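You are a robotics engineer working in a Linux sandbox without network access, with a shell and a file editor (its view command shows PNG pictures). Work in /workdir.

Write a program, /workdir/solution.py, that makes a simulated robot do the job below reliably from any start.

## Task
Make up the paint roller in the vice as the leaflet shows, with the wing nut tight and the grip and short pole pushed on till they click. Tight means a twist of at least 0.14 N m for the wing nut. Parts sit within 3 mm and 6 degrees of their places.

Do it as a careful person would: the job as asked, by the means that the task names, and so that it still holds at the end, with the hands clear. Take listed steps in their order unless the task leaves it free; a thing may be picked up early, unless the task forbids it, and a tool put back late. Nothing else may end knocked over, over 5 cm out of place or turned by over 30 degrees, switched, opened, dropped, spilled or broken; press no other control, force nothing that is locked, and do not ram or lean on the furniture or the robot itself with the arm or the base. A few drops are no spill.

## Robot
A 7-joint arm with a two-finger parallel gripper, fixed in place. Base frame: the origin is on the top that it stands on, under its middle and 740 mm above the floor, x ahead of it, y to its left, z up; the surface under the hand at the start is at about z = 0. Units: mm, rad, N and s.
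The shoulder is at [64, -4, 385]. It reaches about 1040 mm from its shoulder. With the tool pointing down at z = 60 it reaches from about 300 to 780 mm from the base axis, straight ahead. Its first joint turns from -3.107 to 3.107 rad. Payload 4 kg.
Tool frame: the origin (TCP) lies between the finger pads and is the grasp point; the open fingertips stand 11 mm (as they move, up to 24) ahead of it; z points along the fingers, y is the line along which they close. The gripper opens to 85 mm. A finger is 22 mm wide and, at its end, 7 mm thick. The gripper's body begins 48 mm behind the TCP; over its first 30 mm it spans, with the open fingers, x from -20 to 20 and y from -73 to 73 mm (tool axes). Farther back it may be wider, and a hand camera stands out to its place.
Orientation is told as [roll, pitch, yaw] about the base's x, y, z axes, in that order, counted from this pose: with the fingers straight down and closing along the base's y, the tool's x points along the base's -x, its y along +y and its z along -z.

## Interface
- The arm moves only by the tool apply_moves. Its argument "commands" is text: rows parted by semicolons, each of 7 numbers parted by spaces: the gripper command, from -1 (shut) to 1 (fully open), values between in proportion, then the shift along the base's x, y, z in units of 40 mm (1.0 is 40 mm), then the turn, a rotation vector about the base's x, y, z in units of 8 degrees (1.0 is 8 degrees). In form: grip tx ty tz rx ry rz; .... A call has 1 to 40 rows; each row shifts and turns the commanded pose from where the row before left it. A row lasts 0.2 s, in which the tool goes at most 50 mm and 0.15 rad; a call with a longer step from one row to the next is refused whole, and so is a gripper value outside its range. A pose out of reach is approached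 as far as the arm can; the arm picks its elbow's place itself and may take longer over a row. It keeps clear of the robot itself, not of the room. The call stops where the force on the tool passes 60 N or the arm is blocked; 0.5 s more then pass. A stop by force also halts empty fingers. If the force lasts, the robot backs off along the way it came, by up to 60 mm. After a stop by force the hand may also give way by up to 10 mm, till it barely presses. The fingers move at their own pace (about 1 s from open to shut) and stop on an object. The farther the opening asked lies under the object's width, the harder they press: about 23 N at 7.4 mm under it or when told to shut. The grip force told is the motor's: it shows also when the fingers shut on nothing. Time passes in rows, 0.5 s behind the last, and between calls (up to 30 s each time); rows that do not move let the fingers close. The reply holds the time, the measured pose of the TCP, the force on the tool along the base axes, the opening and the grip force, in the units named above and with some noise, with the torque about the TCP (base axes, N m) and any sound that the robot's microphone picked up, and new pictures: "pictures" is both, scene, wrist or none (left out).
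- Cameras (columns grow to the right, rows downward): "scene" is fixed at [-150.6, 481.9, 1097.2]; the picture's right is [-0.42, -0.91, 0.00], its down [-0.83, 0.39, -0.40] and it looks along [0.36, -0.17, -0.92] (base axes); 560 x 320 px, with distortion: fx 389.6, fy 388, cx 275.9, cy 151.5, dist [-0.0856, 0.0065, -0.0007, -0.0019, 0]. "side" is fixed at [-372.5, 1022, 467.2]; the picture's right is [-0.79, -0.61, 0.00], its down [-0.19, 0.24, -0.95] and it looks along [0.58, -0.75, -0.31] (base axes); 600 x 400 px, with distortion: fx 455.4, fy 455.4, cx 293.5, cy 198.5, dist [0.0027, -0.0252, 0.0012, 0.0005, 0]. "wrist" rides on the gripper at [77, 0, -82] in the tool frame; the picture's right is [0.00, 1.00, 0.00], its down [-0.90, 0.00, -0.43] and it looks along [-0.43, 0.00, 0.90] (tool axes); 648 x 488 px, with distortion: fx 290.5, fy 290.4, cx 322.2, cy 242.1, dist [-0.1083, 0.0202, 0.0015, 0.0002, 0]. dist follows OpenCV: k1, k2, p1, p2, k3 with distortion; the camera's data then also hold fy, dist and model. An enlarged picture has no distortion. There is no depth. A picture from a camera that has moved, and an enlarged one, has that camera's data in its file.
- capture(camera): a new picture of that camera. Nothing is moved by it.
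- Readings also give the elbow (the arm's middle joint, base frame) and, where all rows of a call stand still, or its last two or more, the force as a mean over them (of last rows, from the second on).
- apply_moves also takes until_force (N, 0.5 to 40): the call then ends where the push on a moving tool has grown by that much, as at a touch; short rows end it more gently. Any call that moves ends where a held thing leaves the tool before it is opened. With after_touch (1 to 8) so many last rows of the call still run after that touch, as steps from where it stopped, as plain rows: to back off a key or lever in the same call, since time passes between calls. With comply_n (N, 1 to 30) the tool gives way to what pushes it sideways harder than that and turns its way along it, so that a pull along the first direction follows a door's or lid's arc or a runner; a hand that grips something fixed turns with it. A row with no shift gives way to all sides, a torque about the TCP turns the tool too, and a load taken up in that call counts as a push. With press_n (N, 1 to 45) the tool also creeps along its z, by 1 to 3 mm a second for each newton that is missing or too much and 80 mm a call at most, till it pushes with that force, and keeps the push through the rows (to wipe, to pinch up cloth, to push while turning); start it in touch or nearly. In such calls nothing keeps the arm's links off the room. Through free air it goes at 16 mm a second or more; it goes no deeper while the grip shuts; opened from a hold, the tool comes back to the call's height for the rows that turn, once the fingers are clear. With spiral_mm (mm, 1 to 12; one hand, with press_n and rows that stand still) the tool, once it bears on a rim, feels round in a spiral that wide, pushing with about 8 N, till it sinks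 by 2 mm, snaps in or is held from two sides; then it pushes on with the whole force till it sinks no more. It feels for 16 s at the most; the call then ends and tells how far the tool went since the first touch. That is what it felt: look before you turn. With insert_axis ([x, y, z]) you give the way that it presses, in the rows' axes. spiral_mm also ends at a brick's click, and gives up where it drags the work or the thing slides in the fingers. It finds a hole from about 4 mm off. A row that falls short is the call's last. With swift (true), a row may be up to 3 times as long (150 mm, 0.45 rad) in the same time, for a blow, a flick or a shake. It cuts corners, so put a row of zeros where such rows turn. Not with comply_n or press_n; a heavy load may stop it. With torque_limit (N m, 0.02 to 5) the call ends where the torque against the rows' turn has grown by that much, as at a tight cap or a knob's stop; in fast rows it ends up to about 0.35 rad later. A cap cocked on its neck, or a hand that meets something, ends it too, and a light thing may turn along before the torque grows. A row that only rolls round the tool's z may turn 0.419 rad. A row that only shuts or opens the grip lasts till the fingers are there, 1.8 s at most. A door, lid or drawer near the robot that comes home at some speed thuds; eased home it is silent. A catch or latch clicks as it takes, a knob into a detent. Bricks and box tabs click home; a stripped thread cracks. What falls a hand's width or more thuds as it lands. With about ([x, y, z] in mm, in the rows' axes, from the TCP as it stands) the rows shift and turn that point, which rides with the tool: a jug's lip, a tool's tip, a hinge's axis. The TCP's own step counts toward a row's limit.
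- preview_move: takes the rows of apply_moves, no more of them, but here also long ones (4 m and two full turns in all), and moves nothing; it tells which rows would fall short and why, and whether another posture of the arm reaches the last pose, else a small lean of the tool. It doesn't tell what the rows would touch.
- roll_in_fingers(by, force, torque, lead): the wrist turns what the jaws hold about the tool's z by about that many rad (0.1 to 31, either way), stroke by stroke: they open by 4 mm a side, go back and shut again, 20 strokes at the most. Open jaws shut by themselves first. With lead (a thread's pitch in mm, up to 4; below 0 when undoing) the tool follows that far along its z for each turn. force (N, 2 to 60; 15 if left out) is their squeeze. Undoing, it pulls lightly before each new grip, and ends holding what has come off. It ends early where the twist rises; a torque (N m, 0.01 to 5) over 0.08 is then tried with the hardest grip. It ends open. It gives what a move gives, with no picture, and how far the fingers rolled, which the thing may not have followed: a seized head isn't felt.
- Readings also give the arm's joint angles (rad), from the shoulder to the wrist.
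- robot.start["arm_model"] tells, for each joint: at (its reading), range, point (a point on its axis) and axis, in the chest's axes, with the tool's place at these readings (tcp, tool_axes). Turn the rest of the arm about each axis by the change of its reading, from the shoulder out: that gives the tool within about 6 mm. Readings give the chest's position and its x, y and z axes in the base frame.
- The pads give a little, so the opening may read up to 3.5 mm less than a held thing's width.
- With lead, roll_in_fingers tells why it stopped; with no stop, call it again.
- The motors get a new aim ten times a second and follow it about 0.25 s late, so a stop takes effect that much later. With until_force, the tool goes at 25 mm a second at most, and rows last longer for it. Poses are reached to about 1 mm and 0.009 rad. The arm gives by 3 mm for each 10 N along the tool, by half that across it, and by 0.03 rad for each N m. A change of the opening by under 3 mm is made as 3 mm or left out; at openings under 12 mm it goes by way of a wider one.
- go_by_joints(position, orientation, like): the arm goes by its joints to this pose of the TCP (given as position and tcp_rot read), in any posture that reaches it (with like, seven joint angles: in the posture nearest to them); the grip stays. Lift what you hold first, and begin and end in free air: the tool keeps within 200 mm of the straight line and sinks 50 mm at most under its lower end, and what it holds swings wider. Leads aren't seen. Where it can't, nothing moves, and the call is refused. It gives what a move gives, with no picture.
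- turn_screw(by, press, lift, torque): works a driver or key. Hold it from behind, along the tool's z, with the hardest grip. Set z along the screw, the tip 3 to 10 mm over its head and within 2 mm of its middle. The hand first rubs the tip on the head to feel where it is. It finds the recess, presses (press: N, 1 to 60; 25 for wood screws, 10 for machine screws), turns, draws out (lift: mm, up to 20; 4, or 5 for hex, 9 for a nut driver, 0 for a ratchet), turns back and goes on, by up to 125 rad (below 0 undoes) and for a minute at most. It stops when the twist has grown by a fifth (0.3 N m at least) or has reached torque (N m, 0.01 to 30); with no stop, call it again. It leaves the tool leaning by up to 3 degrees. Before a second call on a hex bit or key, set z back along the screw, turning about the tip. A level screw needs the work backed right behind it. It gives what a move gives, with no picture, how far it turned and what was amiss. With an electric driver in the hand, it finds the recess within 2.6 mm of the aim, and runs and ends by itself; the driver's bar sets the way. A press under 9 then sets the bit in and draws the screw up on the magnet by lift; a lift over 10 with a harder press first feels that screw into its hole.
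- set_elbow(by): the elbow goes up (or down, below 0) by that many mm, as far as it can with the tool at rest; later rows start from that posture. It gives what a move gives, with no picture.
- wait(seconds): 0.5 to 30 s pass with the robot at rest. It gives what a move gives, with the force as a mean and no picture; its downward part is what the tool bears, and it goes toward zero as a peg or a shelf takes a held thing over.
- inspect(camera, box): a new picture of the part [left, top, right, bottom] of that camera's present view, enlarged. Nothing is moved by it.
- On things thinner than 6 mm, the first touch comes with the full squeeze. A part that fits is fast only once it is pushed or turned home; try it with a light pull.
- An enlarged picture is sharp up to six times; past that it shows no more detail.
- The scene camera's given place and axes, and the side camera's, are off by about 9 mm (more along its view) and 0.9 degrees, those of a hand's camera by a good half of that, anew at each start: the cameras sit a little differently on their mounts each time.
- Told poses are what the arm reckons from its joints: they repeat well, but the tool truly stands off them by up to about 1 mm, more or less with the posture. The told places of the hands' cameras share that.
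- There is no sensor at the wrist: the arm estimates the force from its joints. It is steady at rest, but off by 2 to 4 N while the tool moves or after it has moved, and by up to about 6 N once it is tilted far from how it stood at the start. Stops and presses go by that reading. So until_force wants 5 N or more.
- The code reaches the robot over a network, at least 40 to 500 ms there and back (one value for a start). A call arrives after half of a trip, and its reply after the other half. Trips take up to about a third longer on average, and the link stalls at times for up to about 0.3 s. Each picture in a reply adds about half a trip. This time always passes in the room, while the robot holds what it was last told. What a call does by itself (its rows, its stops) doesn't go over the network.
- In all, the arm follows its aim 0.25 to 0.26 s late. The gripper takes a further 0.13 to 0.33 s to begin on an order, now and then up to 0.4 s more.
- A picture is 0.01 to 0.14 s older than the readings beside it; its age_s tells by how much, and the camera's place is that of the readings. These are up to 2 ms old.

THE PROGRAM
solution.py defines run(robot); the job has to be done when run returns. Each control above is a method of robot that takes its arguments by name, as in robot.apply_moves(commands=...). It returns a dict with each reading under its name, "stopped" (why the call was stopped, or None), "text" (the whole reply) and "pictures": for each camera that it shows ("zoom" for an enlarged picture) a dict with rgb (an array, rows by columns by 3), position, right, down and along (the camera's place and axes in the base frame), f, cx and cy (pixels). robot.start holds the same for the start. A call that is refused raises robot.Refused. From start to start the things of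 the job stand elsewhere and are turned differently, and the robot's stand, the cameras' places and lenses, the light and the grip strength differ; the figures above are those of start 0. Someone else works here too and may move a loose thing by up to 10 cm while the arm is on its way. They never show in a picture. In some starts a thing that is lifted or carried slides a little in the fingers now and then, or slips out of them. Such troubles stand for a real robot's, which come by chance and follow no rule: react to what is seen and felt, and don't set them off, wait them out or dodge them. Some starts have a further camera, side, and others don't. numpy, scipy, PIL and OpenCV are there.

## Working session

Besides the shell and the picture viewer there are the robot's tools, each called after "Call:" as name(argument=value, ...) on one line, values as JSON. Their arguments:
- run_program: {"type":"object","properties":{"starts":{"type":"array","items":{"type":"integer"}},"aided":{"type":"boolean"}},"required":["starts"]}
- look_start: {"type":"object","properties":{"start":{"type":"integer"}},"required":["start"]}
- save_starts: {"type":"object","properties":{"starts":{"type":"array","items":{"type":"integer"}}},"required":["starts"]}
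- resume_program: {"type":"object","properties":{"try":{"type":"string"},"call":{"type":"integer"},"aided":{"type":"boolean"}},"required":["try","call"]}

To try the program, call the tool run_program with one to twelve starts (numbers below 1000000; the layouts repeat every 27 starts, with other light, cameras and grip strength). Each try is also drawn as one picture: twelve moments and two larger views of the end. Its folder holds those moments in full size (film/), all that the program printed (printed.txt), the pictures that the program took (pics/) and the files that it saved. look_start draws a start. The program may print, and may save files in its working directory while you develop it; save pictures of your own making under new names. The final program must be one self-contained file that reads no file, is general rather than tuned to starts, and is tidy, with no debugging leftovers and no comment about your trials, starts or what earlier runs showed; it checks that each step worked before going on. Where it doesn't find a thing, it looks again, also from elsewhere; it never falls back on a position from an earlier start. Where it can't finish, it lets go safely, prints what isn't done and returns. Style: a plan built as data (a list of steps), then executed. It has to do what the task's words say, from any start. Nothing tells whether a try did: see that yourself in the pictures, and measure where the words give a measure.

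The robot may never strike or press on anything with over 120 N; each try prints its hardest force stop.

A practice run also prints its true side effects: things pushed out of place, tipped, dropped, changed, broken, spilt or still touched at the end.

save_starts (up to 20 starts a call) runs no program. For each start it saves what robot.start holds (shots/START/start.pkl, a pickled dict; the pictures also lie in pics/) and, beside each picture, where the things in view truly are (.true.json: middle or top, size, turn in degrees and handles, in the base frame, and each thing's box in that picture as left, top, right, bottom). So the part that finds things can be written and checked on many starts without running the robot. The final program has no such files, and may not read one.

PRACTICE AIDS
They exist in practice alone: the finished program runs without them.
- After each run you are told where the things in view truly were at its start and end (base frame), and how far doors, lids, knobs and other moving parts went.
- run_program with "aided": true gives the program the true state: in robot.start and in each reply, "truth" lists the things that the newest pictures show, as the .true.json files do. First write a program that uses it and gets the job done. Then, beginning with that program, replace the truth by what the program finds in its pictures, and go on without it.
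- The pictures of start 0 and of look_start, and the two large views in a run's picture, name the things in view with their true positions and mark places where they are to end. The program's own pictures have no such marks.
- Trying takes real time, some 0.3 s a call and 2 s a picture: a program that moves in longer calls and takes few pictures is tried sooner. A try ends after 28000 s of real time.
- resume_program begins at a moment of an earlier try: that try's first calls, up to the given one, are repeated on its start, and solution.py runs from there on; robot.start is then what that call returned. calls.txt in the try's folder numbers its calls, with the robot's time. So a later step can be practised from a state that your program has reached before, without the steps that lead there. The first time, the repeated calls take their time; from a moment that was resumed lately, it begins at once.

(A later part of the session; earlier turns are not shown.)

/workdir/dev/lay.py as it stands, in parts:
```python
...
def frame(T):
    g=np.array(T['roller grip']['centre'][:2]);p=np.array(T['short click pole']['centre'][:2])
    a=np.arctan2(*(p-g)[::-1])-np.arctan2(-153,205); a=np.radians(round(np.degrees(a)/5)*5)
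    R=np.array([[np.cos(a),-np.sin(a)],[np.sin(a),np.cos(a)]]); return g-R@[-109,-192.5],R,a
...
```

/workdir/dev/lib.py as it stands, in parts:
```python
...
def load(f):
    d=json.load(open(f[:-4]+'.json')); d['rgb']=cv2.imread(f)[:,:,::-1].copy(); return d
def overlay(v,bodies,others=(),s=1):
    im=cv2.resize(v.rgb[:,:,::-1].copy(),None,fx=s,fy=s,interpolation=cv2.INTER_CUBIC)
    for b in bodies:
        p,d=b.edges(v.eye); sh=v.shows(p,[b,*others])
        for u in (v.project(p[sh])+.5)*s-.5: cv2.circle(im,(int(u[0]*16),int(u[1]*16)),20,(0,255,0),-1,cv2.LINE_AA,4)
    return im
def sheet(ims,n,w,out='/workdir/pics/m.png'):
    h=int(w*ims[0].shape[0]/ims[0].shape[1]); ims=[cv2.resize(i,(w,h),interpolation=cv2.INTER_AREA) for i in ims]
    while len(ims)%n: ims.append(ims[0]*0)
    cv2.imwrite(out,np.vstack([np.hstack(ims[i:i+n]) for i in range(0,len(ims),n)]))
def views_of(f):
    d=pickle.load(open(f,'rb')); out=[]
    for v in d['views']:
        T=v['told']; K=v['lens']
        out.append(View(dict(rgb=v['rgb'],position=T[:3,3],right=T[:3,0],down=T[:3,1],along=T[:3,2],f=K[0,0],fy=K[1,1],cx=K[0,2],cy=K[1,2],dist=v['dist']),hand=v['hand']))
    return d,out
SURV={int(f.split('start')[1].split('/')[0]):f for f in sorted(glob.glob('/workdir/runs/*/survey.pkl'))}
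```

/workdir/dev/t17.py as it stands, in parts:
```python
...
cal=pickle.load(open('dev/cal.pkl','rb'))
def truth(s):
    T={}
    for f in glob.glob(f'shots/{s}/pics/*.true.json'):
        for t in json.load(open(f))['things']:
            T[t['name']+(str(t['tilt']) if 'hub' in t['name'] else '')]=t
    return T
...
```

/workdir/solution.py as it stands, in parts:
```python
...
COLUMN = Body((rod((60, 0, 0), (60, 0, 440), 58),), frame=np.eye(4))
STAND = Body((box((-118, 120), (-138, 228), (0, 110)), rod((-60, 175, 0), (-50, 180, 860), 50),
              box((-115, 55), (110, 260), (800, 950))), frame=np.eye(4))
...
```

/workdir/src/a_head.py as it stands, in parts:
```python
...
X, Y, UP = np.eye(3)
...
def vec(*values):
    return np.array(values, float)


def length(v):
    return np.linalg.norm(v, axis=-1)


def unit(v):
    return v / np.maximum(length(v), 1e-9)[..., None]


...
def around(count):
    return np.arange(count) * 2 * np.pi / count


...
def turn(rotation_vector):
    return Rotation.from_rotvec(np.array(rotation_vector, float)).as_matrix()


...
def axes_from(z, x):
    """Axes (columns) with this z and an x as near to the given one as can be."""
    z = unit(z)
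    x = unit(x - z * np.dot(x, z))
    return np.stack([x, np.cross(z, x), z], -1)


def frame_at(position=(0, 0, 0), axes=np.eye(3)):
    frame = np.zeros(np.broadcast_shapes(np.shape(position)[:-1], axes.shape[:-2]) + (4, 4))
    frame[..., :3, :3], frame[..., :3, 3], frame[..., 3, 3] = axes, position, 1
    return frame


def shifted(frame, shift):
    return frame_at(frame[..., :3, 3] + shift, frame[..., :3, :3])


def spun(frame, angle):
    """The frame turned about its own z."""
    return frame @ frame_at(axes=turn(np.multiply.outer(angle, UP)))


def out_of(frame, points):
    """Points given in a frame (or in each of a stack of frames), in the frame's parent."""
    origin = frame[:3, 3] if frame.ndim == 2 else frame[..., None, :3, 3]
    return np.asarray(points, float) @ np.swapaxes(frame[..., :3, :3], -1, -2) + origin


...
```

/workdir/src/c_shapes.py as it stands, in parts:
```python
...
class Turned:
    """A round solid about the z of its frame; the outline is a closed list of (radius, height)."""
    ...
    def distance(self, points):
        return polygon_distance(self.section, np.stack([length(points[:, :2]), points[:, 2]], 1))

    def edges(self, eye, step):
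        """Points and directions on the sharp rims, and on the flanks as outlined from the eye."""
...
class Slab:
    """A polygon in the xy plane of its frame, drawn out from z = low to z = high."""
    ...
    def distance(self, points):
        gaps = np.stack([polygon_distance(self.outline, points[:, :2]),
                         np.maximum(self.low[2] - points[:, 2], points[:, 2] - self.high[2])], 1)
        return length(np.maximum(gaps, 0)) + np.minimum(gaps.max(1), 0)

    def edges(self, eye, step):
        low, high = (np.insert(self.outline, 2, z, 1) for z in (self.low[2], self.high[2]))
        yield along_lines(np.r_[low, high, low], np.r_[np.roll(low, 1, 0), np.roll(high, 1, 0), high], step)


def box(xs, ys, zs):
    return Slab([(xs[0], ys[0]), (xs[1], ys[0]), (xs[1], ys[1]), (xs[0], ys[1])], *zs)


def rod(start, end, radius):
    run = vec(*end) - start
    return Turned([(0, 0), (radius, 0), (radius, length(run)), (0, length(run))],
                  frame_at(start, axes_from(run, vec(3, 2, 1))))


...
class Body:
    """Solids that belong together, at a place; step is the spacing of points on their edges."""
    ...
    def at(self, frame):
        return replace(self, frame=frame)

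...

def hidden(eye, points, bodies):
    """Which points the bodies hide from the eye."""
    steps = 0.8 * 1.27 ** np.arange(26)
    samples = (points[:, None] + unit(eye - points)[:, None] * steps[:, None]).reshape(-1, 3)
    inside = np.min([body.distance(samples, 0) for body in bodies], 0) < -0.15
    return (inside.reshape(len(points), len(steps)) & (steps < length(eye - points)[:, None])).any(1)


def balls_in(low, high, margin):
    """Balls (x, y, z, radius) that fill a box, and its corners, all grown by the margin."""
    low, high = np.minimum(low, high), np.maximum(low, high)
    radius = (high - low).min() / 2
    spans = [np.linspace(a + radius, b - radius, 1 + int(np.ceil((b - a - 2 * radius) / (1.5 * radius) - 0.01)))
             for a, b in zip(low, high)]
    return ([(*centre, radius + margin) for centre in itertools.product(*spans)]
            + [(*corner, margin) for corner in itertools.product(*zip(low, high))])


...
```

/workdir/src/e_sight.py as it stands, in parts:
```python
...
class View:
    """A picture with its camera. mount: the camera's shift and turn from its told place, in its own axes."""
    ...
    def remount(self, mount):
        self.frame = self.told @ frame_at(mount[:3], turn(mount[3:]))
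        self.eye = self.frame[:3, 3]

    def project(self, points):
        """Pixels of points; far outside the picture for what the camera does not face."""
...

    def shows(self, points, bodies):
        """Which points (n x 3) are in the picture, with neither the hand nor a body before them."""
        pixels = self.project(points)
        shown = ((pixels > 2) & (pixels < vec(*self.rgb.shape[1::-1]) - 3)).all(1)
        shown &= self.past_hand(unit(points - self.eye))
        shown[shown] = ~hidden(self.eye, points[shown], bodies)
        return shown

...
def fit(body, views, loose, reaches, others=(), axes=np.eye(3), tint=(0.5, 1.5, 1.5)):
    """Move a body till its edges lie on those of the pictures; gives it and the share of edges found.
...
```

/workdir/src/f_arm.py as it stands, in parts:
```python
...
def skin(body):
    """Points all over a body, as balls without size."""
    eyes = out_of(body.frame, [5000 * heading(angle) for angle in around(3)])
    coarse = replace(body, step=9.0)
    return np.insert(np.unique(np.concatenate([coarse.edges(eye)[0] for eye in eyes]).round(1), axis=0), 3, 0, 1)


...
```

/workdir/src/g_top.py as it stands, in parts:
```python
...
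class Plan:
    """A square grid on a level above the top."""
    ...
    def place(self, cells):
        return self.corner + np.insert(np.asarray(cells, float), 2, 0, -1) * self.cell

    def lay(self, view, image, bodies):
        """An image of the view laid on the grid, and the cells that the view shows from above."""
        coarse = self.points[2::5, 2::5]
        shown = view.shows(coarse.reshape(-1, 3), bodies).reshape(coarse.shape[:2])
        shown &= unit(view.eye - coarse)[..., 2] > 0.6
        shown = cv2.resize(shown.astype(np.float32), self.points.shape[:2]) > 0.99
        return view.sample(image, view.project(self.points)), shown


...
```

```bash
cd /workdir && cat dev/e7.py dev/e8.py dev/e9.py dev/e10.py; for r in 012 013 014 015 016; do echo == $r; cut -c1-260 runs/${r}_start0/printed.txt | tail -22; done
```

```text
def run(robot):
    a=A(robot); AX=np.array([260,450.5,0.]); a.g=-1
    def turn(ang,n=1,**kw):
        row='%.3f 0 0 0 0 0 %.4f'%(a.g,-np.degrees(ang)/n/8)
        r=robot.apply_moves(commands='; '.join([row]*n+['%.3f 0 0 0 0 0 0'%a.g]*2),**kw)
        t=[t for t in r['truth'] if t['name']=='wing nut']
        print(r['tcp_rot'][2],r['wrist_torque'],r['grip_width'],r['stopped'],t and (t[0]['yaw'],t[0]['centre']),r.get('heard'))
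        return r
    for i in range(26): turn(0.07,pictures='wrist')
def run(robot):
    a=A(robot); AX=np.array([260,450.5,0.]); a.g=-1
    a.go(g=op(48),hold=0); a.by([0,0,70])
    R=ori(-90); a.joints([170,258,330],R,like=[1,0.5,0,1.8,0,0.9,1])
    a.go([151,258,80],g=op(50)); a.go([151,258,35],step=10); r=a.go(g=-1,hold=0); r=a.go([151,258,153],pictures='wrist'); tr(r,'grip')
    a.go([260,215,153]); r=a.go([260,226,153],step=5,hold=2,pictures='wrist'); tr(r,'grip'); a.zoom_at('wrist',[260,295,148],50); a.zoom_at('side',[260,295,148],100)
    for y in (236,246,256,266,272,275,278,281,284,287,290):
        r=a.go([260,y,153],step=3,hold=3,pictures='wrist'); tr(r,'grip')
        if 'click' in r['text'] or r['stopped']: break
    a.zoom_at('wrist',[260,335,148],50); a.zoom_at('side',[260,295,148],100)
    a.by([0,-4,0],hold=2); a.by([0,-3,0],hold=2);r=a.by([0,-3,0],hold=2,pictures='wrist'); tr(r,'grip')
def run(robot):
    a=A(robot); a.g=-1
    a.go(g=op(55),hold=0); a.by([0,0,70])
    R=ori(-90); a.go([356,105,230],R)
    a.go([356,105,80],g=op(50)); a.go([356,105,35],step=10); r=a.go(g=-1,hold=0); r=a.go([356,105,153],pictures='both'); tr(r,'pole')
    R=rot([0,np.radians(15),0])@R; o=-R[:,2]*5
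    a.go(np.array([356,15,148])+o,R)
    a.go(np.array([260,15,148])+o); r=a.go(np.array([260,28,148])+o,step=5,hold=2,pictures='both'); tr(r,'pole'); a.zoom_at('side',[260,200,148],100)
    for y in (38,46,54,60,64,67,70,73,76,79,82,85,88):
        r=a.go(np.array([260,y,148])+o,step=3,hold=3,pictures='wrist'); tr(r,'pole')
        if 'heard' in r['text'] or r['stopped']: break
    a.zoom_at('side',[260,200,148],100)
    a.sync(); a.go(np.array(a.last['position']),hold=2)
    a.by([0,-10,0],hold=2); a.go(g=op(55),hold=0); r=a.by([0,0,100],pictures='both'); tr(r,'pole','grip'); a.zoom_at('side',[260,250,148],300)
def run(robot):
    a=A(robot); a.g=-1
    for i in range(8):
        r=a.by([0,2,0],hold=3,pictures='wrist'); tr(r,'pole','grip')
    a.zoom_at('side',[260,215,148],60);a.zoom_at('side',[260,340,148],60)
    for i in range(16):
        r=a.by([0,-2,0],hold=3,pictures='wrist'); tr(r,'pole')
        if 'pop' in r['text']: break
== 012
2.801 [0.28, -0.15, 0.09] 13.3 None (2.0, [260.0, 450.0, 243.0]) None
2.742 [0.23, -0.18, 0.43] 14.0 None (1.0, [260.0, 450.0, 243.0]) None
2.681 [0.09, -0.31, 0.77] 15.7 None (1.0, [260.0, 450.0, 243.0]) None
2.615 [0.1, -0.47, 0.77] 17.5 None (1.0, [260.0, 450.0, 243.0]) None
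2.547 [0.06, -0.19, 0.87] 19.6 None (1.0, [260.0, 450.0, 243.0]) None
2.479 [0.14, -0.23, 1.01] 22.0 None (1.0, [260.0, 450.0, 243.0]) None
2.414 [0.16, -0.47, 1.24] 24.5 None (0.0, [260.0, 450.0, 243.0]) None
2.353 [0.33, -0.12, 1.41] 26.9 None (0.0, [260.0, 450.0, 243.0]) None
2.238 [-0.1, -0.43, 0.42] 23.4 None (1.0, [260.0, 450.0, 243.0]) None
2.166 [-0.22, -0.59, 0.34] 23.4 None (1.0, [260.0, 450.0, 243.0]) None
2.093 [-0.18, -0.59, 0.25] 24.1 None (1.0, [260.0, 450.0, 243.0]) None
2.021 [-0.2, -0.22, 0.21] 23.4 None (1.0, [260.0, 450.0, 243.0]) None
1.958 [-0.1, -0.47, 0.19] 23.1 None (1.0, [260.0, 450.0, 243.0]) None
1.882 [-0.05, -0.35, 0.2] 24.1 None (1.0, [260.0, 450.0, 243.0]) None
1.812 [-0.08, -0.12, 0.17] 24.5 None (1.0, [260.0, 450.0, 243.0]) None
1.743 [-0.02, -0.16, 0.18] 24.5 None (1.0, [260.0, 450.0, 243.0]) None
1.674 [-0.46, -0.2, 0.22] 24.5 None (1.0, [260.0, 450.0, 243.0]) None
1.609 [-0.65, -0.08, 0.32] 24.1 None (1.0, [260.0, 450.0, 243.0]) None
1.543 [-0.31, 0.16, 0.19] 11.9 None (2.0, [260.0, 450.0, 243.0]) None
1.473 [-0.28, 0.07, 0.21] 11.5 None (1.0, [260.0, 450.0, 243.0]) None
1.41 [-0.48, 0.28, 0.14] 11.2 None (1.0, [260.0, 450.0, 243.0]) None
1.33 [-0.52, -0.04, -0.09] 8.8 None (1.0, [260.0, 450.0, 243.0]) None
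== 013
19  go [260. 278. 153.] t 433.9 p [259.9, 277.4, 152.8] rot [-0.002, 0.0, -1.571] F [-3.5, -0.3, -1.8] T [0.04, -0.48, -0.1] w 28.3 22.7 q [0.981, 0.527, 0.054, 2.187, -0.07, 0.431, 0.7]  
     ['mean force: [-3.26, -0.5, -1.91]']
    truth roller grip [260.0, 277.0, 148.0] -175.0 90 [132.0, 165.0]
20  go [260. 281. 153.] t 435.7 p [259.8, 278.6, 152.6] rot [-0.003, -0.003, -1.573] F [-1.8, -5.0, -2.0] T [0.09, -0.27, -0.1] w 28.3 22.7 q [0.986, 0.531, 0.056, 2.182, -0.07, 0.438, 0.693]  
     ['mean force: [-2.09, -5.01, -1.75]']
    truth roller grip [260.0, 278.0, 148.0] -171.0 90 [131.0, 165.0]
21  go [260. 284. 153.] t 437.6 p [259.6, 278.7, 152.4] rot [-0.006, -0.007, -1.574] F [-1.8, -10.8, -1.3] T [0.27, -0.34, -0.12] w 28.3 23.4 q [0.988, 0.532, 0.056, 2.178, -0.07, 0.443, 0.691]  
     ['mean force: [-1.8, -10.74, -1.23]']
    truth roller grip [260.0, 278.0, 148.0] -168.0 89 [131.0, 166.0]
22  go [260. 287. 153.] t 439.5 p [259.1, 278.8, 152.6] rot [-0.007, -0.011, -1.579] F [-1.5, -16.0, 0.4] T [0.28, -0.37, -0.16] w 28.3 22.9 q [0.99, 0.532, 0.058, 2.175, -0.07, 0.449, 0.686]  
     ['mean force: [-1.37, -14.72, 0.0]']
    truth roller grip [259.0, 278.0, 148.0] -165.0 89 [131.0, 166.0]
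23  go [260. 290. 153.] t 441.3 p [259.6, 280.0, 152.1] rot [-0.009, -0.01, -1.576] F [0.1, -19.7, 2.7] T [0.46, -0.34, -0.08] w 28.3 22.9 q [0.99, 0.536, 0.058, 2.169, -0.068, 0.452, 0.688]  
     ['mean force: [0.37, -18.93, 1.46]', 'heard: snap']
    truth roller grip [260.0, 279.0, 148.0] -180.0 90 [131.0, 165.0]
26  go [260. 286. 153.] t 444.2 p [259.6, 280.0, 152.1] rot [-0.009, -0.01, -1.575] F [-0.6, -10.5, -0.6] T [0.07, -0.13, -0.08] w 28.3 22.5 q [0.99, 0.536, 0.058, 2.169, -0.066, 0.452, 0.686]  
     ['mean force: [-0.33, -12.07, 0.78]']
27  go [260. 283. 153.] t 445.7 p [259.6, 280.0, 152.1] rot [-0.007, -0.01, -1.575] F [-1.4, -7.4, -0.8] T [0.27, -0.22, -0.13] w 28.3 22.9 q [0.99, 0.534, 0.058, 2.171, -0.066, 0.45, 0.686]  
     ['mean force: [-1.35, -6.98, -1.67]']
28  go [260. 280. 153.] t 447.1 p [259.6, 280.0, 152.1] rot [-0.005, -0.007, -1.574] F [-1.0, -1.6, -4.0] T [0.16, -0.18, -0.14] w 28.3 22.8 q [0.99, 0.532, 0.056, 2.176, -0.066, 0.442, 0.688]  
     ['mean force: [-1.14, -1.93, -3.54]']
    truth roller grip [260.0, 279.0, 148.0] 180.0 90 [131.0, 165.0]
== 014
    truth short click pole [260.0, 60.0, 148.0] 180.0 90 [129.0, 167.0]
17  go [261.29  64.   152.83] t 480.1 p [261.1, 64.0, 153.1] rot [-0.257, 0.007, -1.566] F [-1.3, -1.8, -3.3] T [0.28, -0.21, -0.32] w 24.1 22.0 q [0.26, 0.494, 0.059, 2.37, -0.168, 0.534, 1.525]  
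     ['mean force: [-1.26, -1.88, -3.38]']
    truth short click pole [260.0, 64.0, 148.0] 180.0 90 [129.0, 167.0]
18  go [261.29  67.   152.83] t 482.0 p [261.2, 67.2, 153.4] rot [-0.256, 0.005, -1.565] F [-1.5, -2.1, -4.0] T [0.29, -0.18, -0.3] w 24.1 22.7 q [0.271, 0.494, 0.058, 2.367, -0.169, 0.538, 1.517]  
     ['mean force: [-1.48, -1.78, -3.42]']
    truth short click pole [260.0, 68.0, 148.0] -180.0 90 [129.0, 168.0]
19  go [261.29  70.   152.83] t 483.9 p [261.2, 70.2, 153.0] rot [-0.256, 0.007, -1.566] F [0.1, -2.2, -3.1] T [0.33, -0.01, -0.32] w 24.1 22.7 q [0.278, 0.497, 0.054, 2.365, -0.173, 0.536, 1.51]  
     ['mean force: [0.1, -2.1, -3.17]']
    truth short click pole [260.0, 71.0, 148.0] 180.0 90 [128.0, 167.0]
20  go [261.29  73.   152.83] t 485.7 p [260.8, 71.7, 153.4] rot [-0.257, 0.003, -1.569] F [0.0, -4.4, -4.2] T [0.14, -0.07, -0.31] w 24.1 22.5 q [0.286, 0.496, 0.056, 2.363, -0.173, 0.539, 1.499]  
     ['mean force: [0.23, -4.79, -3.95]', 'heard: snap']
    truth short click pole [260.0, 72.0, 148.0] -180.0 90 [129.0, 167.0]
22  go [260.8  71.7 153.4] t 488.0 p [260.8, 71.7, 153.4] rot [-0.257, 0.003, -1.569] F [-0.1, -4.4, -4.0] T [0.15, -0.08, -0.3] w 24.1 22.5 q [0.286, 0.496, 0.056, 2.363, -0.173, 0.539, 1.499]  
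     ['mean force: [0.11, -4.48, -4.03]']
23  go [260.8  61.7 153.4] t 489.5 p [260.7, 63.2, 153.8] rot [-0.257, 0.005, -1.566] F [-2.6, 0.0, -4.5] T [0.0, -0.28, -0.22] w 24.1 22.7 q [0.26, 0.492, 0.058, 2.37, -0.162, 0.536, 1.522]  
     ['mean force: [-2.6, 0.68, -4.34]', 'heard: pop, pop']
24  go [260.8  61.7 153.4] t 491.3 p [260.7, 63.2, 153.3] rot [-0.257, 0.005, -1.566] F [-2.1, -0.5, -3.0] T [0.06, -0.22, -0.18] w 54.9 0.1 q [0.258, 0.494, 0.058, 2.372, -0.162, 0.534, 1.524]  
     ['mean force: [-2.11, -0.43, -3.45]']
25  go [260.8  61.7 253.4] t 493.2 p [260.7, 63.1, 253.4] rot [-0.257, 0.005, -1.566] F [-1.3, 0.1, -3.3] T [0.0, -0.13, -0.18] w 54.9 0.0 q [0.279, 0.208, 0.077, 2.251, -0.087, 0.935, 1.435]  
    truth roller grip [260.0, 276.0, 147.0] 162.0 92 [127.0, 166.0]
    truth short click pole [257.0, 64.0, 127.0] 130.0 97 [90.0, 163.0]
== 015
    truth short click pole [260.0, 72.0, 148.0] 180.0 90 [129.0, 167.0]
15  go [261.2  79.6 153.5] t 509.8 p [260.7, 77.2, 153.4] rot [-0.258, -0.005, -1.571] F [-1.8, -13.6, -4.5] T [0.13, -0.45, -0.41] w 24.1 23.5 q [0.311, 0.499, 0.054, 2.356, -0.168, 0.545, 1.466]  
     ['mean force: [-1.7, -13.67, -4.73]']
    truth short click pole [260.0, 72.0, 148.0] 180.0 90 [129.0, 167.0]
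16  go [261.2  77.6 153.5] t 511.7 p [260.7, 77.2, 153.5] rot [-0.258, -0.005, -1.571] F [-1.3, -8.3, -5.0] T [0.08, -0.41, -0.43] w 24.1 22.5 q [0.311, 0.499, 0.054, 2.358, -0.169, 0.543, 1.466]  
     ['mean force: [-1.32, -8.28, -5.06]']
    truth short click pole [260.0, 72.0, 148.0] 180.0 90 [129.0, 167.0]
17  go [261.2  75.6 153.5] t 513.5 p [260.9, 77.1, 153.3] rot [-0.257, -0.002, -1.569] F [-3.6, -1.3, -4.5] T [0.1, -0.64, -0.45] w 24.1 23.0 q [0.305, 0.499, 0.051, 2.358, -0.169, 0.541, 1.471]  
     ['mean force: [-3.64, -1.63, -4.47]']
    truth short click pole [260.0, 72.0, 148.0] 180.0 90 [129.0, 167.0]
18  go [261.2  73.6 153.5] t 515.4 p [261.2, 77.2, 153.3] rot [-0.256, 0.0, -1.567] F [-3.8, 5.5, -5.4] T [0.13, -0.6, -0.47] w 24.1 23.3 q [0.302, 0.497, 0.049, 2.358, -0.169, 0.541, 1.475]  
     ['mean force: [-3.81, 5.49, -5.41]']
    truth short click pole [260.0, 72.0, 148.0] -180.0 90 [129.0, 167.0]
19  go [261.2  71.6 153.5] t 517.3 p [261.2, 77.1, 153.4] rot [-0.255, 0.003, -1.565] F [-3.7, 11.3, -5.3] T [0.04, -0.58, -0.49] w 24.1 22.6 q [0.297, 0.497, 0.045, 2.36, -0.171, 0.539, 1.48]  
     ['mean force: [-4.08, 11.15, -5.08]']
    truth short click pole [260.0, 72.0, 148.0] -180.0 90 [129.0, 167.0]
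20  go [261.2  69.6 153.5] t 519.2 p [261.4, 77.1, 153.0] rot [-0.255, 0.007, -1.564] F [-5.0, 15.1, -4.9] T [0.12, -0.64, -0.44] w 24.1 23.2 q [0.291, 0.497, 0.044, 2.36, -0.173, 0.536, 1.485]  
     ['mean force: [-5.07, 15.12, -4.91]']
    truth short click pole [260.0, 72.0, 148.0] -180.0 90 [129.0, 167.0]
21  go [261.2  67.6 153.5] t 521.0 p [261.2, 69.3, 153.7] rot [-0.257, 0.005, -1.565] F [-1.6, -0.8, -4.8] T [0.15, -0.2, -0.39] w 24.1 22.6 q [0.272, 0.496, 0.049, 2.365, -0.164, 0.538, 1.503]  
     ['mean force: [-1.52, -0.81, -4.7]', 'heard: pop, pop']
    truth short click pole [260.0, 65.0, 148.0] -179.0 90 [129.0, 168.0]
== 016
6 joints t 29.6 p [300.1, 379.9, 450.3] rot [0.003, 0.0, 0.637] F [-1.8, -1.3, -1.3] T [0.19, -0.32, -0.23] w 85.0 0.0 q [0.965, 0.33, -0.056, 1.316, 0.016, 1.496, 2.761]  
   want [ 1.    0.33  0.    1.32 -0.    1.5   2.78] err [-0.04  0.   -0.06 -0.    0.02  0.   -0.02] [ 0.1 -0.1  0.3]
[ True] [0.91]
7 joints t 35.7 p [120.2, 500.0, 299.6] rot [-0.003, -0.002, -0.642] F [0.4, -0.5, -0.8] T [0.17, -0.09, -0.17] w 85.0 0.0 q [1.443, 0.552, -0.007, 1.461, 0.005, 1.133, 1.047]  
   want [ 1.45  0.55  0.    1.47 -0.    1.13  1.05] err [-0.01  0.   -0.01 -0.    0.01  0.01 -0.  ] [ 0.2  0.  -0.4]
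[ True] [0.88]
8 joints t 38.0 p [120.2, 499.9, 119.6] rot [-0.003, -0.002, -0.642] F [0.0, -0.9, -0.2] T [0.21, -0.04, -0.07] w 85.0 0.0 q [1.447, 0.817, -0.003, 1.644, 0.005, 0.686, 1.047]  
   want [ 1.45  0.81 -0.    1.65  0.    0.68  1.05] err [-0.    0.   -0.   -0.    0.01  0.01 -0.  ] [ 0.2 -0.1 -0.4]
[ True] [0.88]
9 joints t 39.5 p [119.6, 499.7, 69.4] rot [-0.003, -0.002, -0.642] F [-0.8, -0.9, 0.5] T [0.2, -0.13, -0.12] w 85.0 0.2 q [1.443, 0.913, -0.009, 1.651, 0.014, 0.583, 1.038]  
   want [ 1.45  0.91 -0.    1.66  0.    0.58  1.05] err [-0.01  0.   -0.01 -0.01  0.01  0.01 -0.01] [-0.4 -0.3 -0.6]
[ True] [1.11]
10 joints t 41.4 p [119.7, 560.2, 29.5] rot [0.0, -0.002, -0.642] F [-0.6, -0.4, 1.2] T [0.16, -0.03, -0.06] w 85.0 0.0 q [1.333, 1.093, -0.239, 1.398, 0.339, 0.693, 0.789]  
   want [ 1.34  1.09 -0.23  1.4   0.32  0.69  0.81] err [-0.01  0.   -0.01 -0.    0.02  0.01 -0.02] [-0.3  0.2 -0.5]
[ True] [0.41]
11 joints t 45.2 p [120.6, 560.3, 200.6] rot [0.005, -0.601, -0.644] F [-1.9, -2.8, -2.4] T [0.14, -0.33, 0.12] w 85.0 0.0 q [1.684, 1.11, -0.012, 0.838, 0.433, 1.628, 0.735]  
   want [1.69 1.11 0.   0.84 0.42 1.63 0.74] err [-0.01 -0.   -0.01  0.    0.01  0.   -0.01] [0.6 0.3 0.6]
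[ True] [-0.07]
12 joints t 59.2 p [120.3, 558.0, 399.4] rot [0.009, -0.595, -0.645] F [0.0, -2.4, 0.2] T [0.25, 0.03, 0.01] w 85.0 0.0 q [1.798, 1.007, 0.534, 0.452, -3.058, -2.049, -2.039]  
   want [ 1.69  1.02 -0.    0.39 -2.64 -2.12 -2.15] err [ 0.11 -0.01  0.53  0.07 -0.41  0.07  0.11] [ 0.3 -2.  -0.6]
[ True] [0.52]
refused it found no way there; nothing moved
```

```bash
cd /workdir && cat > src/d_things.py <<'E'


# ---------------------------------------------------------------- the things of the job
# The bench's frame stands on the top under the axle; the shank points along its -y.

AXLE_TIP, SHANK_TIP, SHANK_HEIGHT = 249.0, 154.0, 148.0
LEVEL = axes_from(-Y, X)
FLIP = turn(np.pi * X)
AXLE = Turned([(0, 45), (3, 45), (3, 53), (6, 53), (6, 55), (3, 55), (3, AXLE_TIP - 3), (2, AXLE_TIP), (0, AXLE_TIP)])
SHANK = Turned([(0, 80), (3, 80), (3, 104), (6, 107), (6, 109), (3, 109), (3, SHANK_TIP - 3), (2, SHANK_TIP),
                (0, SHANK_TIP)], frame_at((0, 0, SHANK_HEIGHT), LEVEL))
WIRE = Body((AXLE, SHANK, rod((0, -70, 47), (0, -70, 141), 3), rod((0, -62, 39), (0, -8, 39), 3),
             rod((0, -70, 141), (0, -78, 148), 3)), 3.0)
VICE = Body((box((-49, 49), (-85, 4), (0, 7.5)), box((3, 9), (-59, -19), (38, 48)), box((-9, -3), (-59, -19), (38, 48)),
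             box((-27, 27), (-57, -22), (8, 44)), rod((60, -67, 22), (60, -13, 22), 2),
             rod((27, -40, 22), (62, -40, 22), 3.5)), 5.0)
ROOM = Body((box((325, 900), (-1500, 1500), (0, 1500)), box((-1500, 900), (-1500, -710), (0, 1500)),
             box((120, 325), (500, 1000), (0, 280))))
TOP = Body((box((-435, 325), (-710, 1000), (-40, 0)),))
LEAFLET_FACE = Body((Slab([(0, -212), (305, -212), (305, 212), (0, 212)], -2, 0, frame_at((0, 0, 1.5), turn(-1.052 * Y))),), 12.0)
LEAFLET = Body((Slab([(-1, 0), (196, 0), (151, 268)], -213, 213, frame_at(axes=LEVEL)),))


@dataclass(frozen=True)
class Hold:
    """A stretch along a part's axis where the pads can take it."""
    width: float
    start: float
    end: float
    cost: float = 0.0


@dataclass(frozen=True, eq=False)
class Part:
    """A loose part; its axis is its z."""
    name: str
    body: Body
    tints: tuple            # its colours, relative to the wood of the top
    rests: tuple            # the frames in which it can lie; the first is the one to put it down in
    holds: tuple
    seat: np.ndarray        # its frame when in place, in the bench's frame
    out: np.ndarray         # the way off its rod, in the bench's frame
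    run: float              # how far that way it leaves the rod
    falls: bool = False     # it slides home by itself
    clicks: bool = False
    winged: bool = False    # it is held along its x only
    reverse: np.ndarray = None      # a move that maps it onto itself, end for end
    cradles: tuple = ()     # where along it cradles carry it


def lying(height, middle, tilt=0.0):
    """The frame of a part on its side, with this place on its axis at this height."""
    return frame_at((0, 0, height), LEVEL @ turn(tilt * X)) @ frame_at((0, 0, -middle))


def cradles_at(places):
    return Body(tuple(box((-23, 23), (-30, 17), (place - 7, place + 7)) for place in places))


GREY, RED, CREAM, YELLOW = (-0.13, -0.25), (0.8, -0.15), (-0.11, -0.08), (0.09, 0.39)
WING = [(7, 2.3), (12.5, 4.7), (18, 13.2), (16.5, 20.9), (12.3, 22), (7, 14)]

SPACER = Part("spacer", Body((Turned([(3.5, 1), (4.5, 0), (10, 0), (10, 10), (4.5, 10), (3.5, 9)]),), 1.5), (GREY,),
              (frame_at(), lying(10, 5)), (Hold(20, 0, 10),), frame_at((0, 0, 55)), UP, AXLE_TIP - 55,
              falls=True, reverse=frame_at((0, 0, 10), FLIP))
LOWER_HUB = Part("lower hub", Body((Turned([(3.5, 1.5), (5, 0), (22.5, 0), (23, 0.6), (23, 7.4), (22.5, 8), (18.25, 8),
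                                            (18.25, 22), (16.5, 28), (5, 28), (3.5, 26.5)]),), 3.0), (RED,),
                 (frame_at(), frame_at((0, 0, 28), FLIP), lying(20, 14, 0.32)), (Hold(36.5, 9, 22), Hold(46, 0, 8, 0.5)),
                 frame_at((0, 0, 65)), UP, AXLE_TIP - 65, falls=True)
SLEEVE = Part("sleeve", Body((Turned([(19, 0), (27, 0), (27, 150), (19, 150)]),), 5.0), (CREAM, GREY),
              (frame_at(), lying(27, 75)), (Hold(53, 120, 148), Hold(53, 85, 115, 0.5)), frame_at((0, 0, 73)), UP,
              AXLE_TIP - 73, reverse=frame_at((0, 0, 150), FLIP))
UPPER_HUB = replace(LOWER_HUB, name="upper hub", rests=tuple(LOWER_HUB.rests[k] for k in (1, 0, 2)),
                    holds=(Hold(46, 0, 8),), seat=frame_at((0, 0, 231), FLIP), run=AXLE_TIP - 203, falls=False)
NUT = Part("wing nut", Body((Turned([(3, 0), (7, 0), (7, 15), (3, 15)]), Slab(WING, -1.5, 1.5, frame_at(axes=LEVEL)),
                             Slab(vec(-1, 1) * WING, -1.5, 1.5, frame_at(axes=LEVEL))), 1.2), (GREY,),
           (frame_at(), lying(7, 11)), (Hold(36, 10.2, 16.2),), frame_at((0, 0, 238)), UP, AXLE_TIP - 238, winged=True)
GRIP = Part("grip", Body((Turned([(4, 0), (8.5, 0), (11.5, 6), (13.5, 22), (11.6, 38), (14.2, 62), (14.6, 95), (15.7, 108),
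                                  (15.7, 122), (14.5, 125), (9, 125), (9, 92), (4, 92)]),), 3.0), (GREY,),
            (lying(14.5, 62, -0.025), lying(30, 62)), (Hold(26.5, 31, 53), Hold(29, 52, 74, 1.0)),
            frame_at((0, -109, SHANK_HEIGHT), LEVEL), -Y, SHANK_TIP - 109, clicks=True, cradles=(22, 100))
POLE = Part("pole", Body((Turned([(0, 0), (6.5, 0), (8.7, 5), (8.7, 34), (13.2, 34), (13.2, 58), (11, 64), (9.8, 64),
                                  (9.8, 129), (12.5, 129), (14, 133), (14, 158), (12.3, 163), (12.3, 282), (13.5, 282),
                                  (13.5, 350), (10, 360), (0, 360)]),), 4.0), (GREY, YELLOW),
            (lying(13.8, 180), lying(30, 180)), (Hold(24.6, 169, 191),), frame_at((0, -198.5, SHANK_HEIGHT), LEVEL), -Y, 35.5,
            clicks=True, cradles=(98, 252))
PARTS = (SLEEVE, POLE, GRIP, LOWER_HUB, UPPER_HUB, SPACER, NUT)
E
cat >> src/g_top.py <<'E'


def likeness(tints, wanted):
    """How much colours, relative to the wood, are like any of those wanted: from 0 to 1."""
    return np.max([np.clip(1.4 * (1 - length(tints - tint) / length(tint)), 0, 1) for tint in np.array(wanted)], 0)


class Map:
    """The colours of what lies on the top, level by level, as most of the views show them."""

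    def __init__(self, views, bench, fixtures):
        self.views, self.fixtures, self.middle, self.levels = views, fixtures, out_of(bench, (0, -60, 0)), {}
        self.plan = self.plan_at(0)
        cells = self.plan.points.reshape(-1, 3)
        self.on_top = (TOP.at(bench).distance(cells, 1) < 1).reshape(self.plan.points.shape[:2])
        self.woods = []
        for view in views:
            tones, shown = self.plan.lay(view, view.tones, fixtures)
            self.woods.append(np.median(tones[shown & self.on_top][:, 1:], 0))
        tints, seen = self.merge(0)
        wood = (seen & (length(tints) < 0.09)).astype(np.float32)[..., None]
        self.drift = cv2.blur(tints * wood, (45, 45)) / (cv2.blur(wood, (45, 45))[..., None] + 0.02)

    def plan_at(self, height):
        return Plan(self.middle, 600, 2.0, height)

    def merge(self, height):
        layers, plan = [], self.plan_at(height)
        for view, wood in zip(self.views, self.woods):
            tones, shown = plan.lay(view, view.tones, self.fixtures)
            layers.append(np.where((shown & self.on_top)[..., None], tones[..., 1:] - wood, np.float32(9)))
        layers = np.sort(layers, 0)
        count = (layers < 9).sum(0, keepdims=True)
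        middle = (np.take_along_axis(layers, (count - 1) // 2, 0) + np.take_along_axis(layers, count // 2, 0))[0] / 2
        return np.where(count[0] > 0, middle, np.float32(0)), count[0, ..., 0] > 0

    def tints(self, height, known):
        """The colours on about this level, with the known bodies left out."""
        height = 20 * int(height / 20) + 10
        if height not in self.levels:
            tints, seen = self.merge(height)
            self.levels[height] = (tints - self.drift) * seen[..., None]
        covered = np.zeros(self.on_top.shape, np.uint8)
        for body in known:
            for solid in body.solids:
                cv2.fillConvexPoly(covered, self.shadow(replace(body, solids=(solid,)), self.plan.corner), 1)
        return self.levels[height] * (cv2.dilate(covered, np.ones((5, 5))) == 0)[..., None]

    def shadow(self, body, corner):
        """The cells of the outline of a body, from above."""
        cells = (body.edges(body.frame[:3, 3] + 5000 * UP)[0] - corner)[:, :2] / self.plan.cell
        return cv2.convexHull(cells.round().astype(np.int32))

    def guesses(self, part, known):
        """Where and how a part may lie, best first: (match, body)."""
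        found = []
        for rest in part.rests:
            points = skin(part.body.at(rest))[:, :3]
            reach = length(points[:, :2]).max()
            alike = likeness(self.tints(points[:, 2].max() - 3, known), part.tints).astype(np.float32)
            half = int(reach / self.plan.cell) + 8
            for angle in around(1 if abs(rest[2, 2]) > 0.9 and not part.winged else max(12, int(reach / 2))):
                body = part.body.at(spun(frame_at(), angle) @ rest)
                inside = np.zeros((2 * half + 1,) * 2, np.float32)
                cv2.fillConvexPoly(inside, self.shadow(body, vec(-1, -1, 0) * half * self.plan.cell), 1)
                border = cv2.dilate(inside, np.ones((13, 13))) - cv2.dilate(inside, np.ones((3, 3)))
                match = cv2.filter2D(alike, -1, inside / inside.sum() - border / border.sum())
                for _ in range(6):
                    _, best, _, cell = cv2.minMaxLoc(match)
                    found.append((best, body.at(shifted(body.frame, self.plan.place(cell)))))
                    cv2.circle(match, cell, half, 0, -1)
        return sorted(found, key=lambda guess: -guess[0])

    def clutter(self, known):
        """Whatever else stands on the top, as blocks to keep clear of."""
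        taken = np.max([length(self.tints(height, known)) for height in (10, 30, 50)], 0) > 0.17
        taken = cv2.morphologyEx(taken.astype(np.uint8), cv2.MORPH_OPEN, np.ones((5, 5)))
        outlines = cv2.findContours(cv2.dilate(taken, np.ones((7, 7))), cv2.RETR_EXTERNAL, cv2.CHAIN_APPROX_SIMPLE)[0]
        corners = [self.plan.place(cv2.approxPolyDP(outline, 1.5, True)[:, 0]) for outline in outlines]
        return Body(tuple(Slab(outline[:, :2], 0, 70) for outline in corners), frame=np.eye(4))
E
cat > dev/t18.py <<'E'
exec(open('dev/t17.py').read().split("if __name__")[0])
names={'spacer':'spacer bush','sleeve':'fleece sleeve','wing nut':'wing nut','grip':'roller grip','pole':'short click pole','lower hub':'roller hub0','upper hub':'roller hub180'}
ims=[]
for s in map(int,sys.argv[1:]):
    d,V=views_of(SURV[s]); m,B=cal[s]; W=[V[0]]+V[2:]; T=truth(s); t0=time.time()
    for v in W: v.remount(m)
    L=max([fit(LEAFLET_FACE.at(B@frame_at((145,y,0))),W,(15,15,0,0,0,.04),(20,14,10,6,4,2),tint=(.2,1.5,1.5)) for y in range(-200,-90,20)],key=lambda r:r[1])[0].frame
    fx=[STAND,COLUMN,LEAFLET.at(L),VICE.at(B),WIRE.at(B),ROOM.at(B)]
    M=Map(W,B,fx); known=[VICE.at(B)]; print('start',s,round(time.time()-t0,1))
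    for part in PARTS:
        G=M.guesses(part,known); mid=lambda b:skin(b)[:,:3].mean(0)
        groups=[]
        for sc,b in G[:400]:
            c=out_of(b.frame,(b.solids[0].low+b.solids[0].high)/2)
            if all(length(c[:2]-g[1][:2])>25 for g in groups): groups.append((sc,c,b))
            if len(groups)==4: break
        tc=T.get(names[part.name],{}).get('centre',[0,0,0])
        print('  ',part.name,[(round(float(sc),2),int(length(c[:2]-tc[:2]))) for sc,c,b in groups],round(time.time()-t0,1))
        best=min(groups,key=lambda g:length(g[1][:2]-tc[:2])) if any(tc) else groups[0]
        known.append(best[2])
        if part.cradles: known.append(cradles_at(part.cradles).at(best[2].frame))
    C=M.clutter(known); t=M.tints(10,[]); im=np.clip(128+np.stack([t[...,1]*400,0*t[...,0],t[...,0]*600],-1),0,255).astype(np.uint8)
    for sl in C.solids: cv2.polylines(im,[((sl.outline-M.plan.corner[:2])/2).astype(np.int32)],True,(255,255,255))
    ims.append(im[::-1])
sheet(ims,3,600)
E
python3 dev/t18.py 0 1 8 9 11 7
```

```text
start 0 4.2
   sleeve [(0.69, 177), (0.67, 1), (0.65, 486), (0.64, 282)] 9.1
   pole [(0.72, 230), (0.63, 181), (0.58, 4), (0.5, 830)] 13.0
   grip [(0.83, 4), (0.78, 754), (0.72, 262), (0.71, 268)] 13.9
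   lower hub [(0.91, 152), (0.76, 5), (0.07, 394), (0.05, 375)] 14.2
   upper hub [(0.91, 1), (0.07, 528), (0.05, 460), (0.04, 839)] 14.4
   spacer [(0.96, 1), (0.86, 221), (0.79, 437), (0.78, 489)] 16.5
   wing nut [(0.84, 413), (0.83, 1), (0.79, 465), (0.77, 180)] 16.8
start 1 4.5
   sleeve [(0.78, 468), (0.59, 333), (0.58, 935), (0.56, 549)] 8.3
   pole [(0.77, 626), (0.77, 604), (0.72, 763), (0.48, 479)] 12.8
   grip [(0.85, 532), (0.76, 532), (0.68, 693), (0.59, 589)] 13.7
   lower hub [(0.92, 230), (0.78, 324), (0.12, 610), (0.08, 652)] 14.0
   upper hub [(0.78, 324), (0.12, 610), (0.08, 652), (0.08, 478)] 14.3
   spacer [(0.94, 367), (0.84, 476), (0.78, 348), (0.78, 991)] 16.5
   wing nut [(0.84, 473), (0.83, 347), (0.8, 406), (0.79, 242)] 16.9
start 8 4.7
   sleeve [(0.75, 639), (0.65, 535), (0.56, 539), (0.54, 202)] 8.2
   pole [(0.74, 6), (0.52, 288), (0.45, 863), (0.44, 246)] 12.0
   grip [(0.84, 3), (0.72, 315), (0.67, 272), (0.56, 265)] 12.8
   lower hub [(0.91, 107), (0.79, 6), (0.07, 431), (0.03, 267)] 13.1
   upper hub [(0.91, 1), (0.07, 538), (0.03, 164), (0.03, 322)] 13.3
   spacer [(0.94, 2), (0.89, 717), (0.79, 438), (0.79, 203)] 15.3
   wing nut [(0.88, 457), (0.85, 4), (0.82, 504), (0.82, 497)] 15.5
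start 9 4.7
   sleeve [(0.64, 649), (0.6, 459), (0.57, 574), (0.55, 405)] 8.3
   pole [(0.58, 203), (0.47, 830), (0.42, 872), (0.38, 852)] 12.2
   grip [(0.86, 1), (0.8, 755), (0.61, 738), (0.52, 624)] 13.0
   lower hub [(0.89, 103), (0.75, 3), (0.09, 676), (0.07, 634)] 13.3
   upper hub [(0.89, 1), (0.09, 707), (0.07, 660), (0.05, 346)] 13.5
   spacer [(0.95, 0), (0.76, 272), (0.75, 616), (0.73, 326)] 15.6
   wing nut [(0.83, 72), (0.79, 116), (0.75, 841), (0.74, 127)] 15.9
start 11 4.0
   sleeve [(0.76, 453), (0.64, 945), (0.6, 1056), (0.59, 1029)] 7.3
   pole [(0.65, 567), (0.5, 973), (0.49, 1025), (0.48, 416)] 11.2
   grip [(0.81, 1076), (0.8, 324), (0.59, 446), (0.56, 1051)] 12.1
   lower hub [(0.9, 747), (0.8, 652), (0.05, 621), (0.05, 613)] 12.3
   upper hub [(0.8, 652), (0.07, 715), (0.05, 621), (0.05, 613)] 12.5
   spacer [(0.92, 761), (0.8, 643), (0.79, 854), (0.75, 908)] 14.7
   wing nut [(0.84, 854), (0.8, 639), (0.77, 909), (0.75, 879)] 15.0
start 7 4.7
   sleeve [(0.7, 121), (0.69, 3), (0.64, 208), (0.63, 543)] 8.5
   pole [(0.68, 4), (0.64, 214), (0.54, 183), (0.53, 828)] 12.6
   grip [(0.86, 4), (0.8, 753), (0.79, 734), (0.69, 302)] 13.7
   lower hub [(0.9, 132), (0.83, 14), (0.04, 430), (0.03, 734)] 13.9
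   upper hub [(0.9, 4), (0.08, 86), (0.04, 358), (0.03, 606)] 14.1
   spacer [(0.95, 1), (0.84, 271), (0.8, 388), (0.8, 417)] 20.9
   wing nut [(0.85, 116), (0.81, 171), (0.79, 4), (0.78, 146)] 21.2
```

View /workdir/pics/m.png

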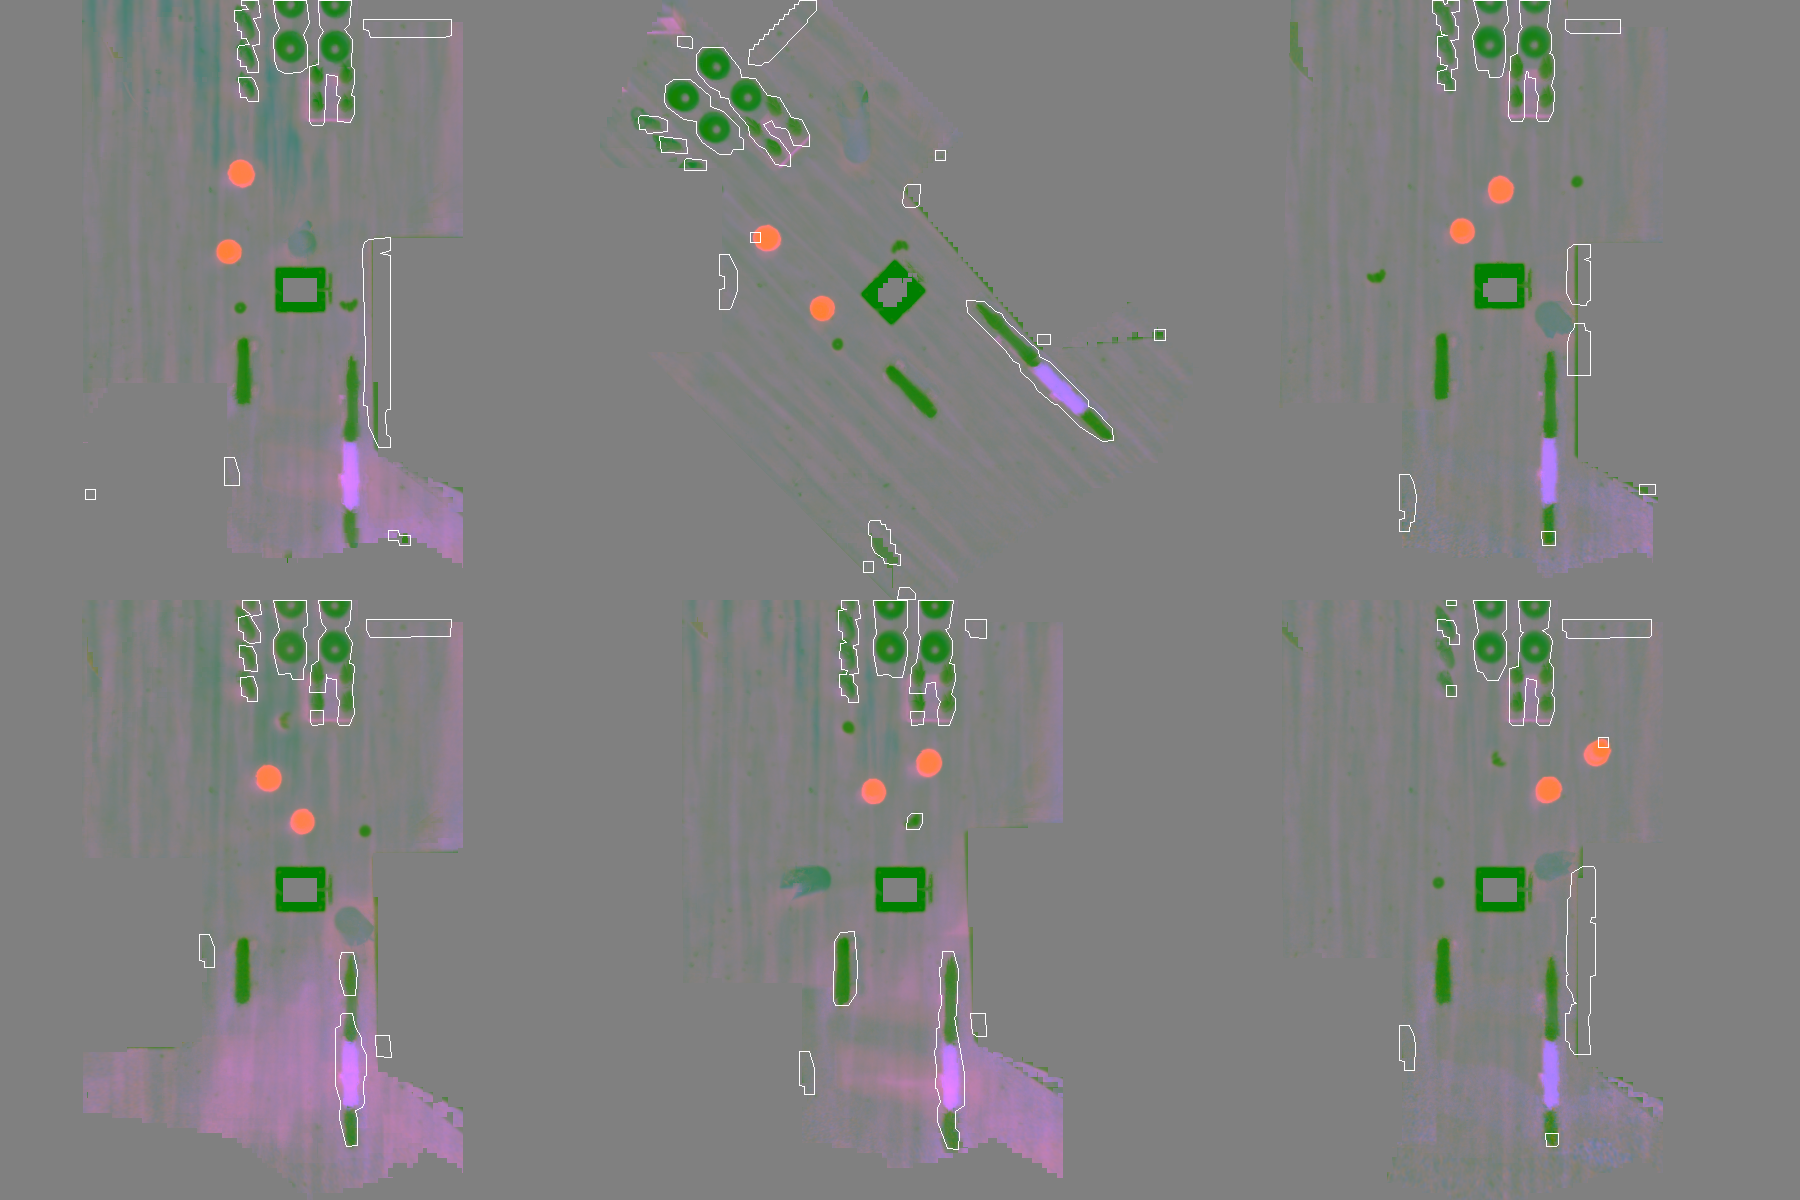

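```bash
cd /workdir && python3 - <<'E'
p='src/c_shapes.py'; s=open(p).read()
a=s.index("def hidden("); b=s.index("def balls_in")
s=s[:a]+'''def hidden(eye, points, bodies, caution=0.0):
    """Which points the bodies hide from the eye, or come within this angle of hiding."""
    steps = 0.8 * 1.27 ** np.arange(26)
    samples = (points[:, None] + unit(eye - points)[:, None] * steps[:, None]).reshape(-1, 3)
    nearest = np.min([body.distance(samples, caution * steps[-1]) for body in bodies], 0).reshape(-1, len(steps))
    return ((nearest < caution * steps - 0.15) & (steps < length(eye - points)[:, None])).any(1)


'''+s[b:]
open(p,'w').write(s)
p='src/e_sight.py'; s=open(p).read()
s=s.replace("def shows(self, points, bodies):","def shows(self, points, bodies, caution=0.0):").replace("hidden(self.eye, points[shown], bodies)","hidden(self.eye, points[shown], bodies, caution)")
open(p,'w').write(s)
p='src/g_top.py'; s=open(p).read()
s=s.replace("view.shows(coarse.reshape(-1, 3), bodies)","view.shows(coarse.reshape(-1, 3), bodies, 0.12)")
open(p,'w').write(s)
E
cat > dev/t19.py <<'E'
exec(open('dev/lib.py').read())
cal=pickle.load(open('dev/cal.pkl','rb'))
ims=[]
for s,k in ((1,2),(9,2),(1,11),(9,11)):
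    d,V=views_of(SURV[s]); m,B=cal[s]; v=V[k]; v.remount(m)
    foot=Body((rod((0,0,0),(0,0,25),150),),8.,np.eye(4))
    im=overlay(v,[foot],s=3); c=(v.project(vec(100,0,0))*3).astype(int); c=np.clip(c,(300,225),(1944-300,1464-225))
    ims.append(np.clip(im[c[1]-225:c[1]+225,c[0]-300:c[0]+300]*1.6,0,255).astype(np.uint8))
for s in (9,4):
    v=View(load(glob.glob(f'shots/{s}/pics/*side.png')[0])); im=overlay(v,[foot],s=3); c=(v.project(vec(50,0,50))*3).astype(int); c=np.clip(c,(300,225),(1800-300,1200-225))
    ims.append(np.clip(im[c[1]-225:c[1]+225,c[0]-300:c[0]+300]*1.6,0,255).astype(np.uint8))
sheet(ims,3,600)
E
python3 dev/t19.py
```

```text
(no output)
```

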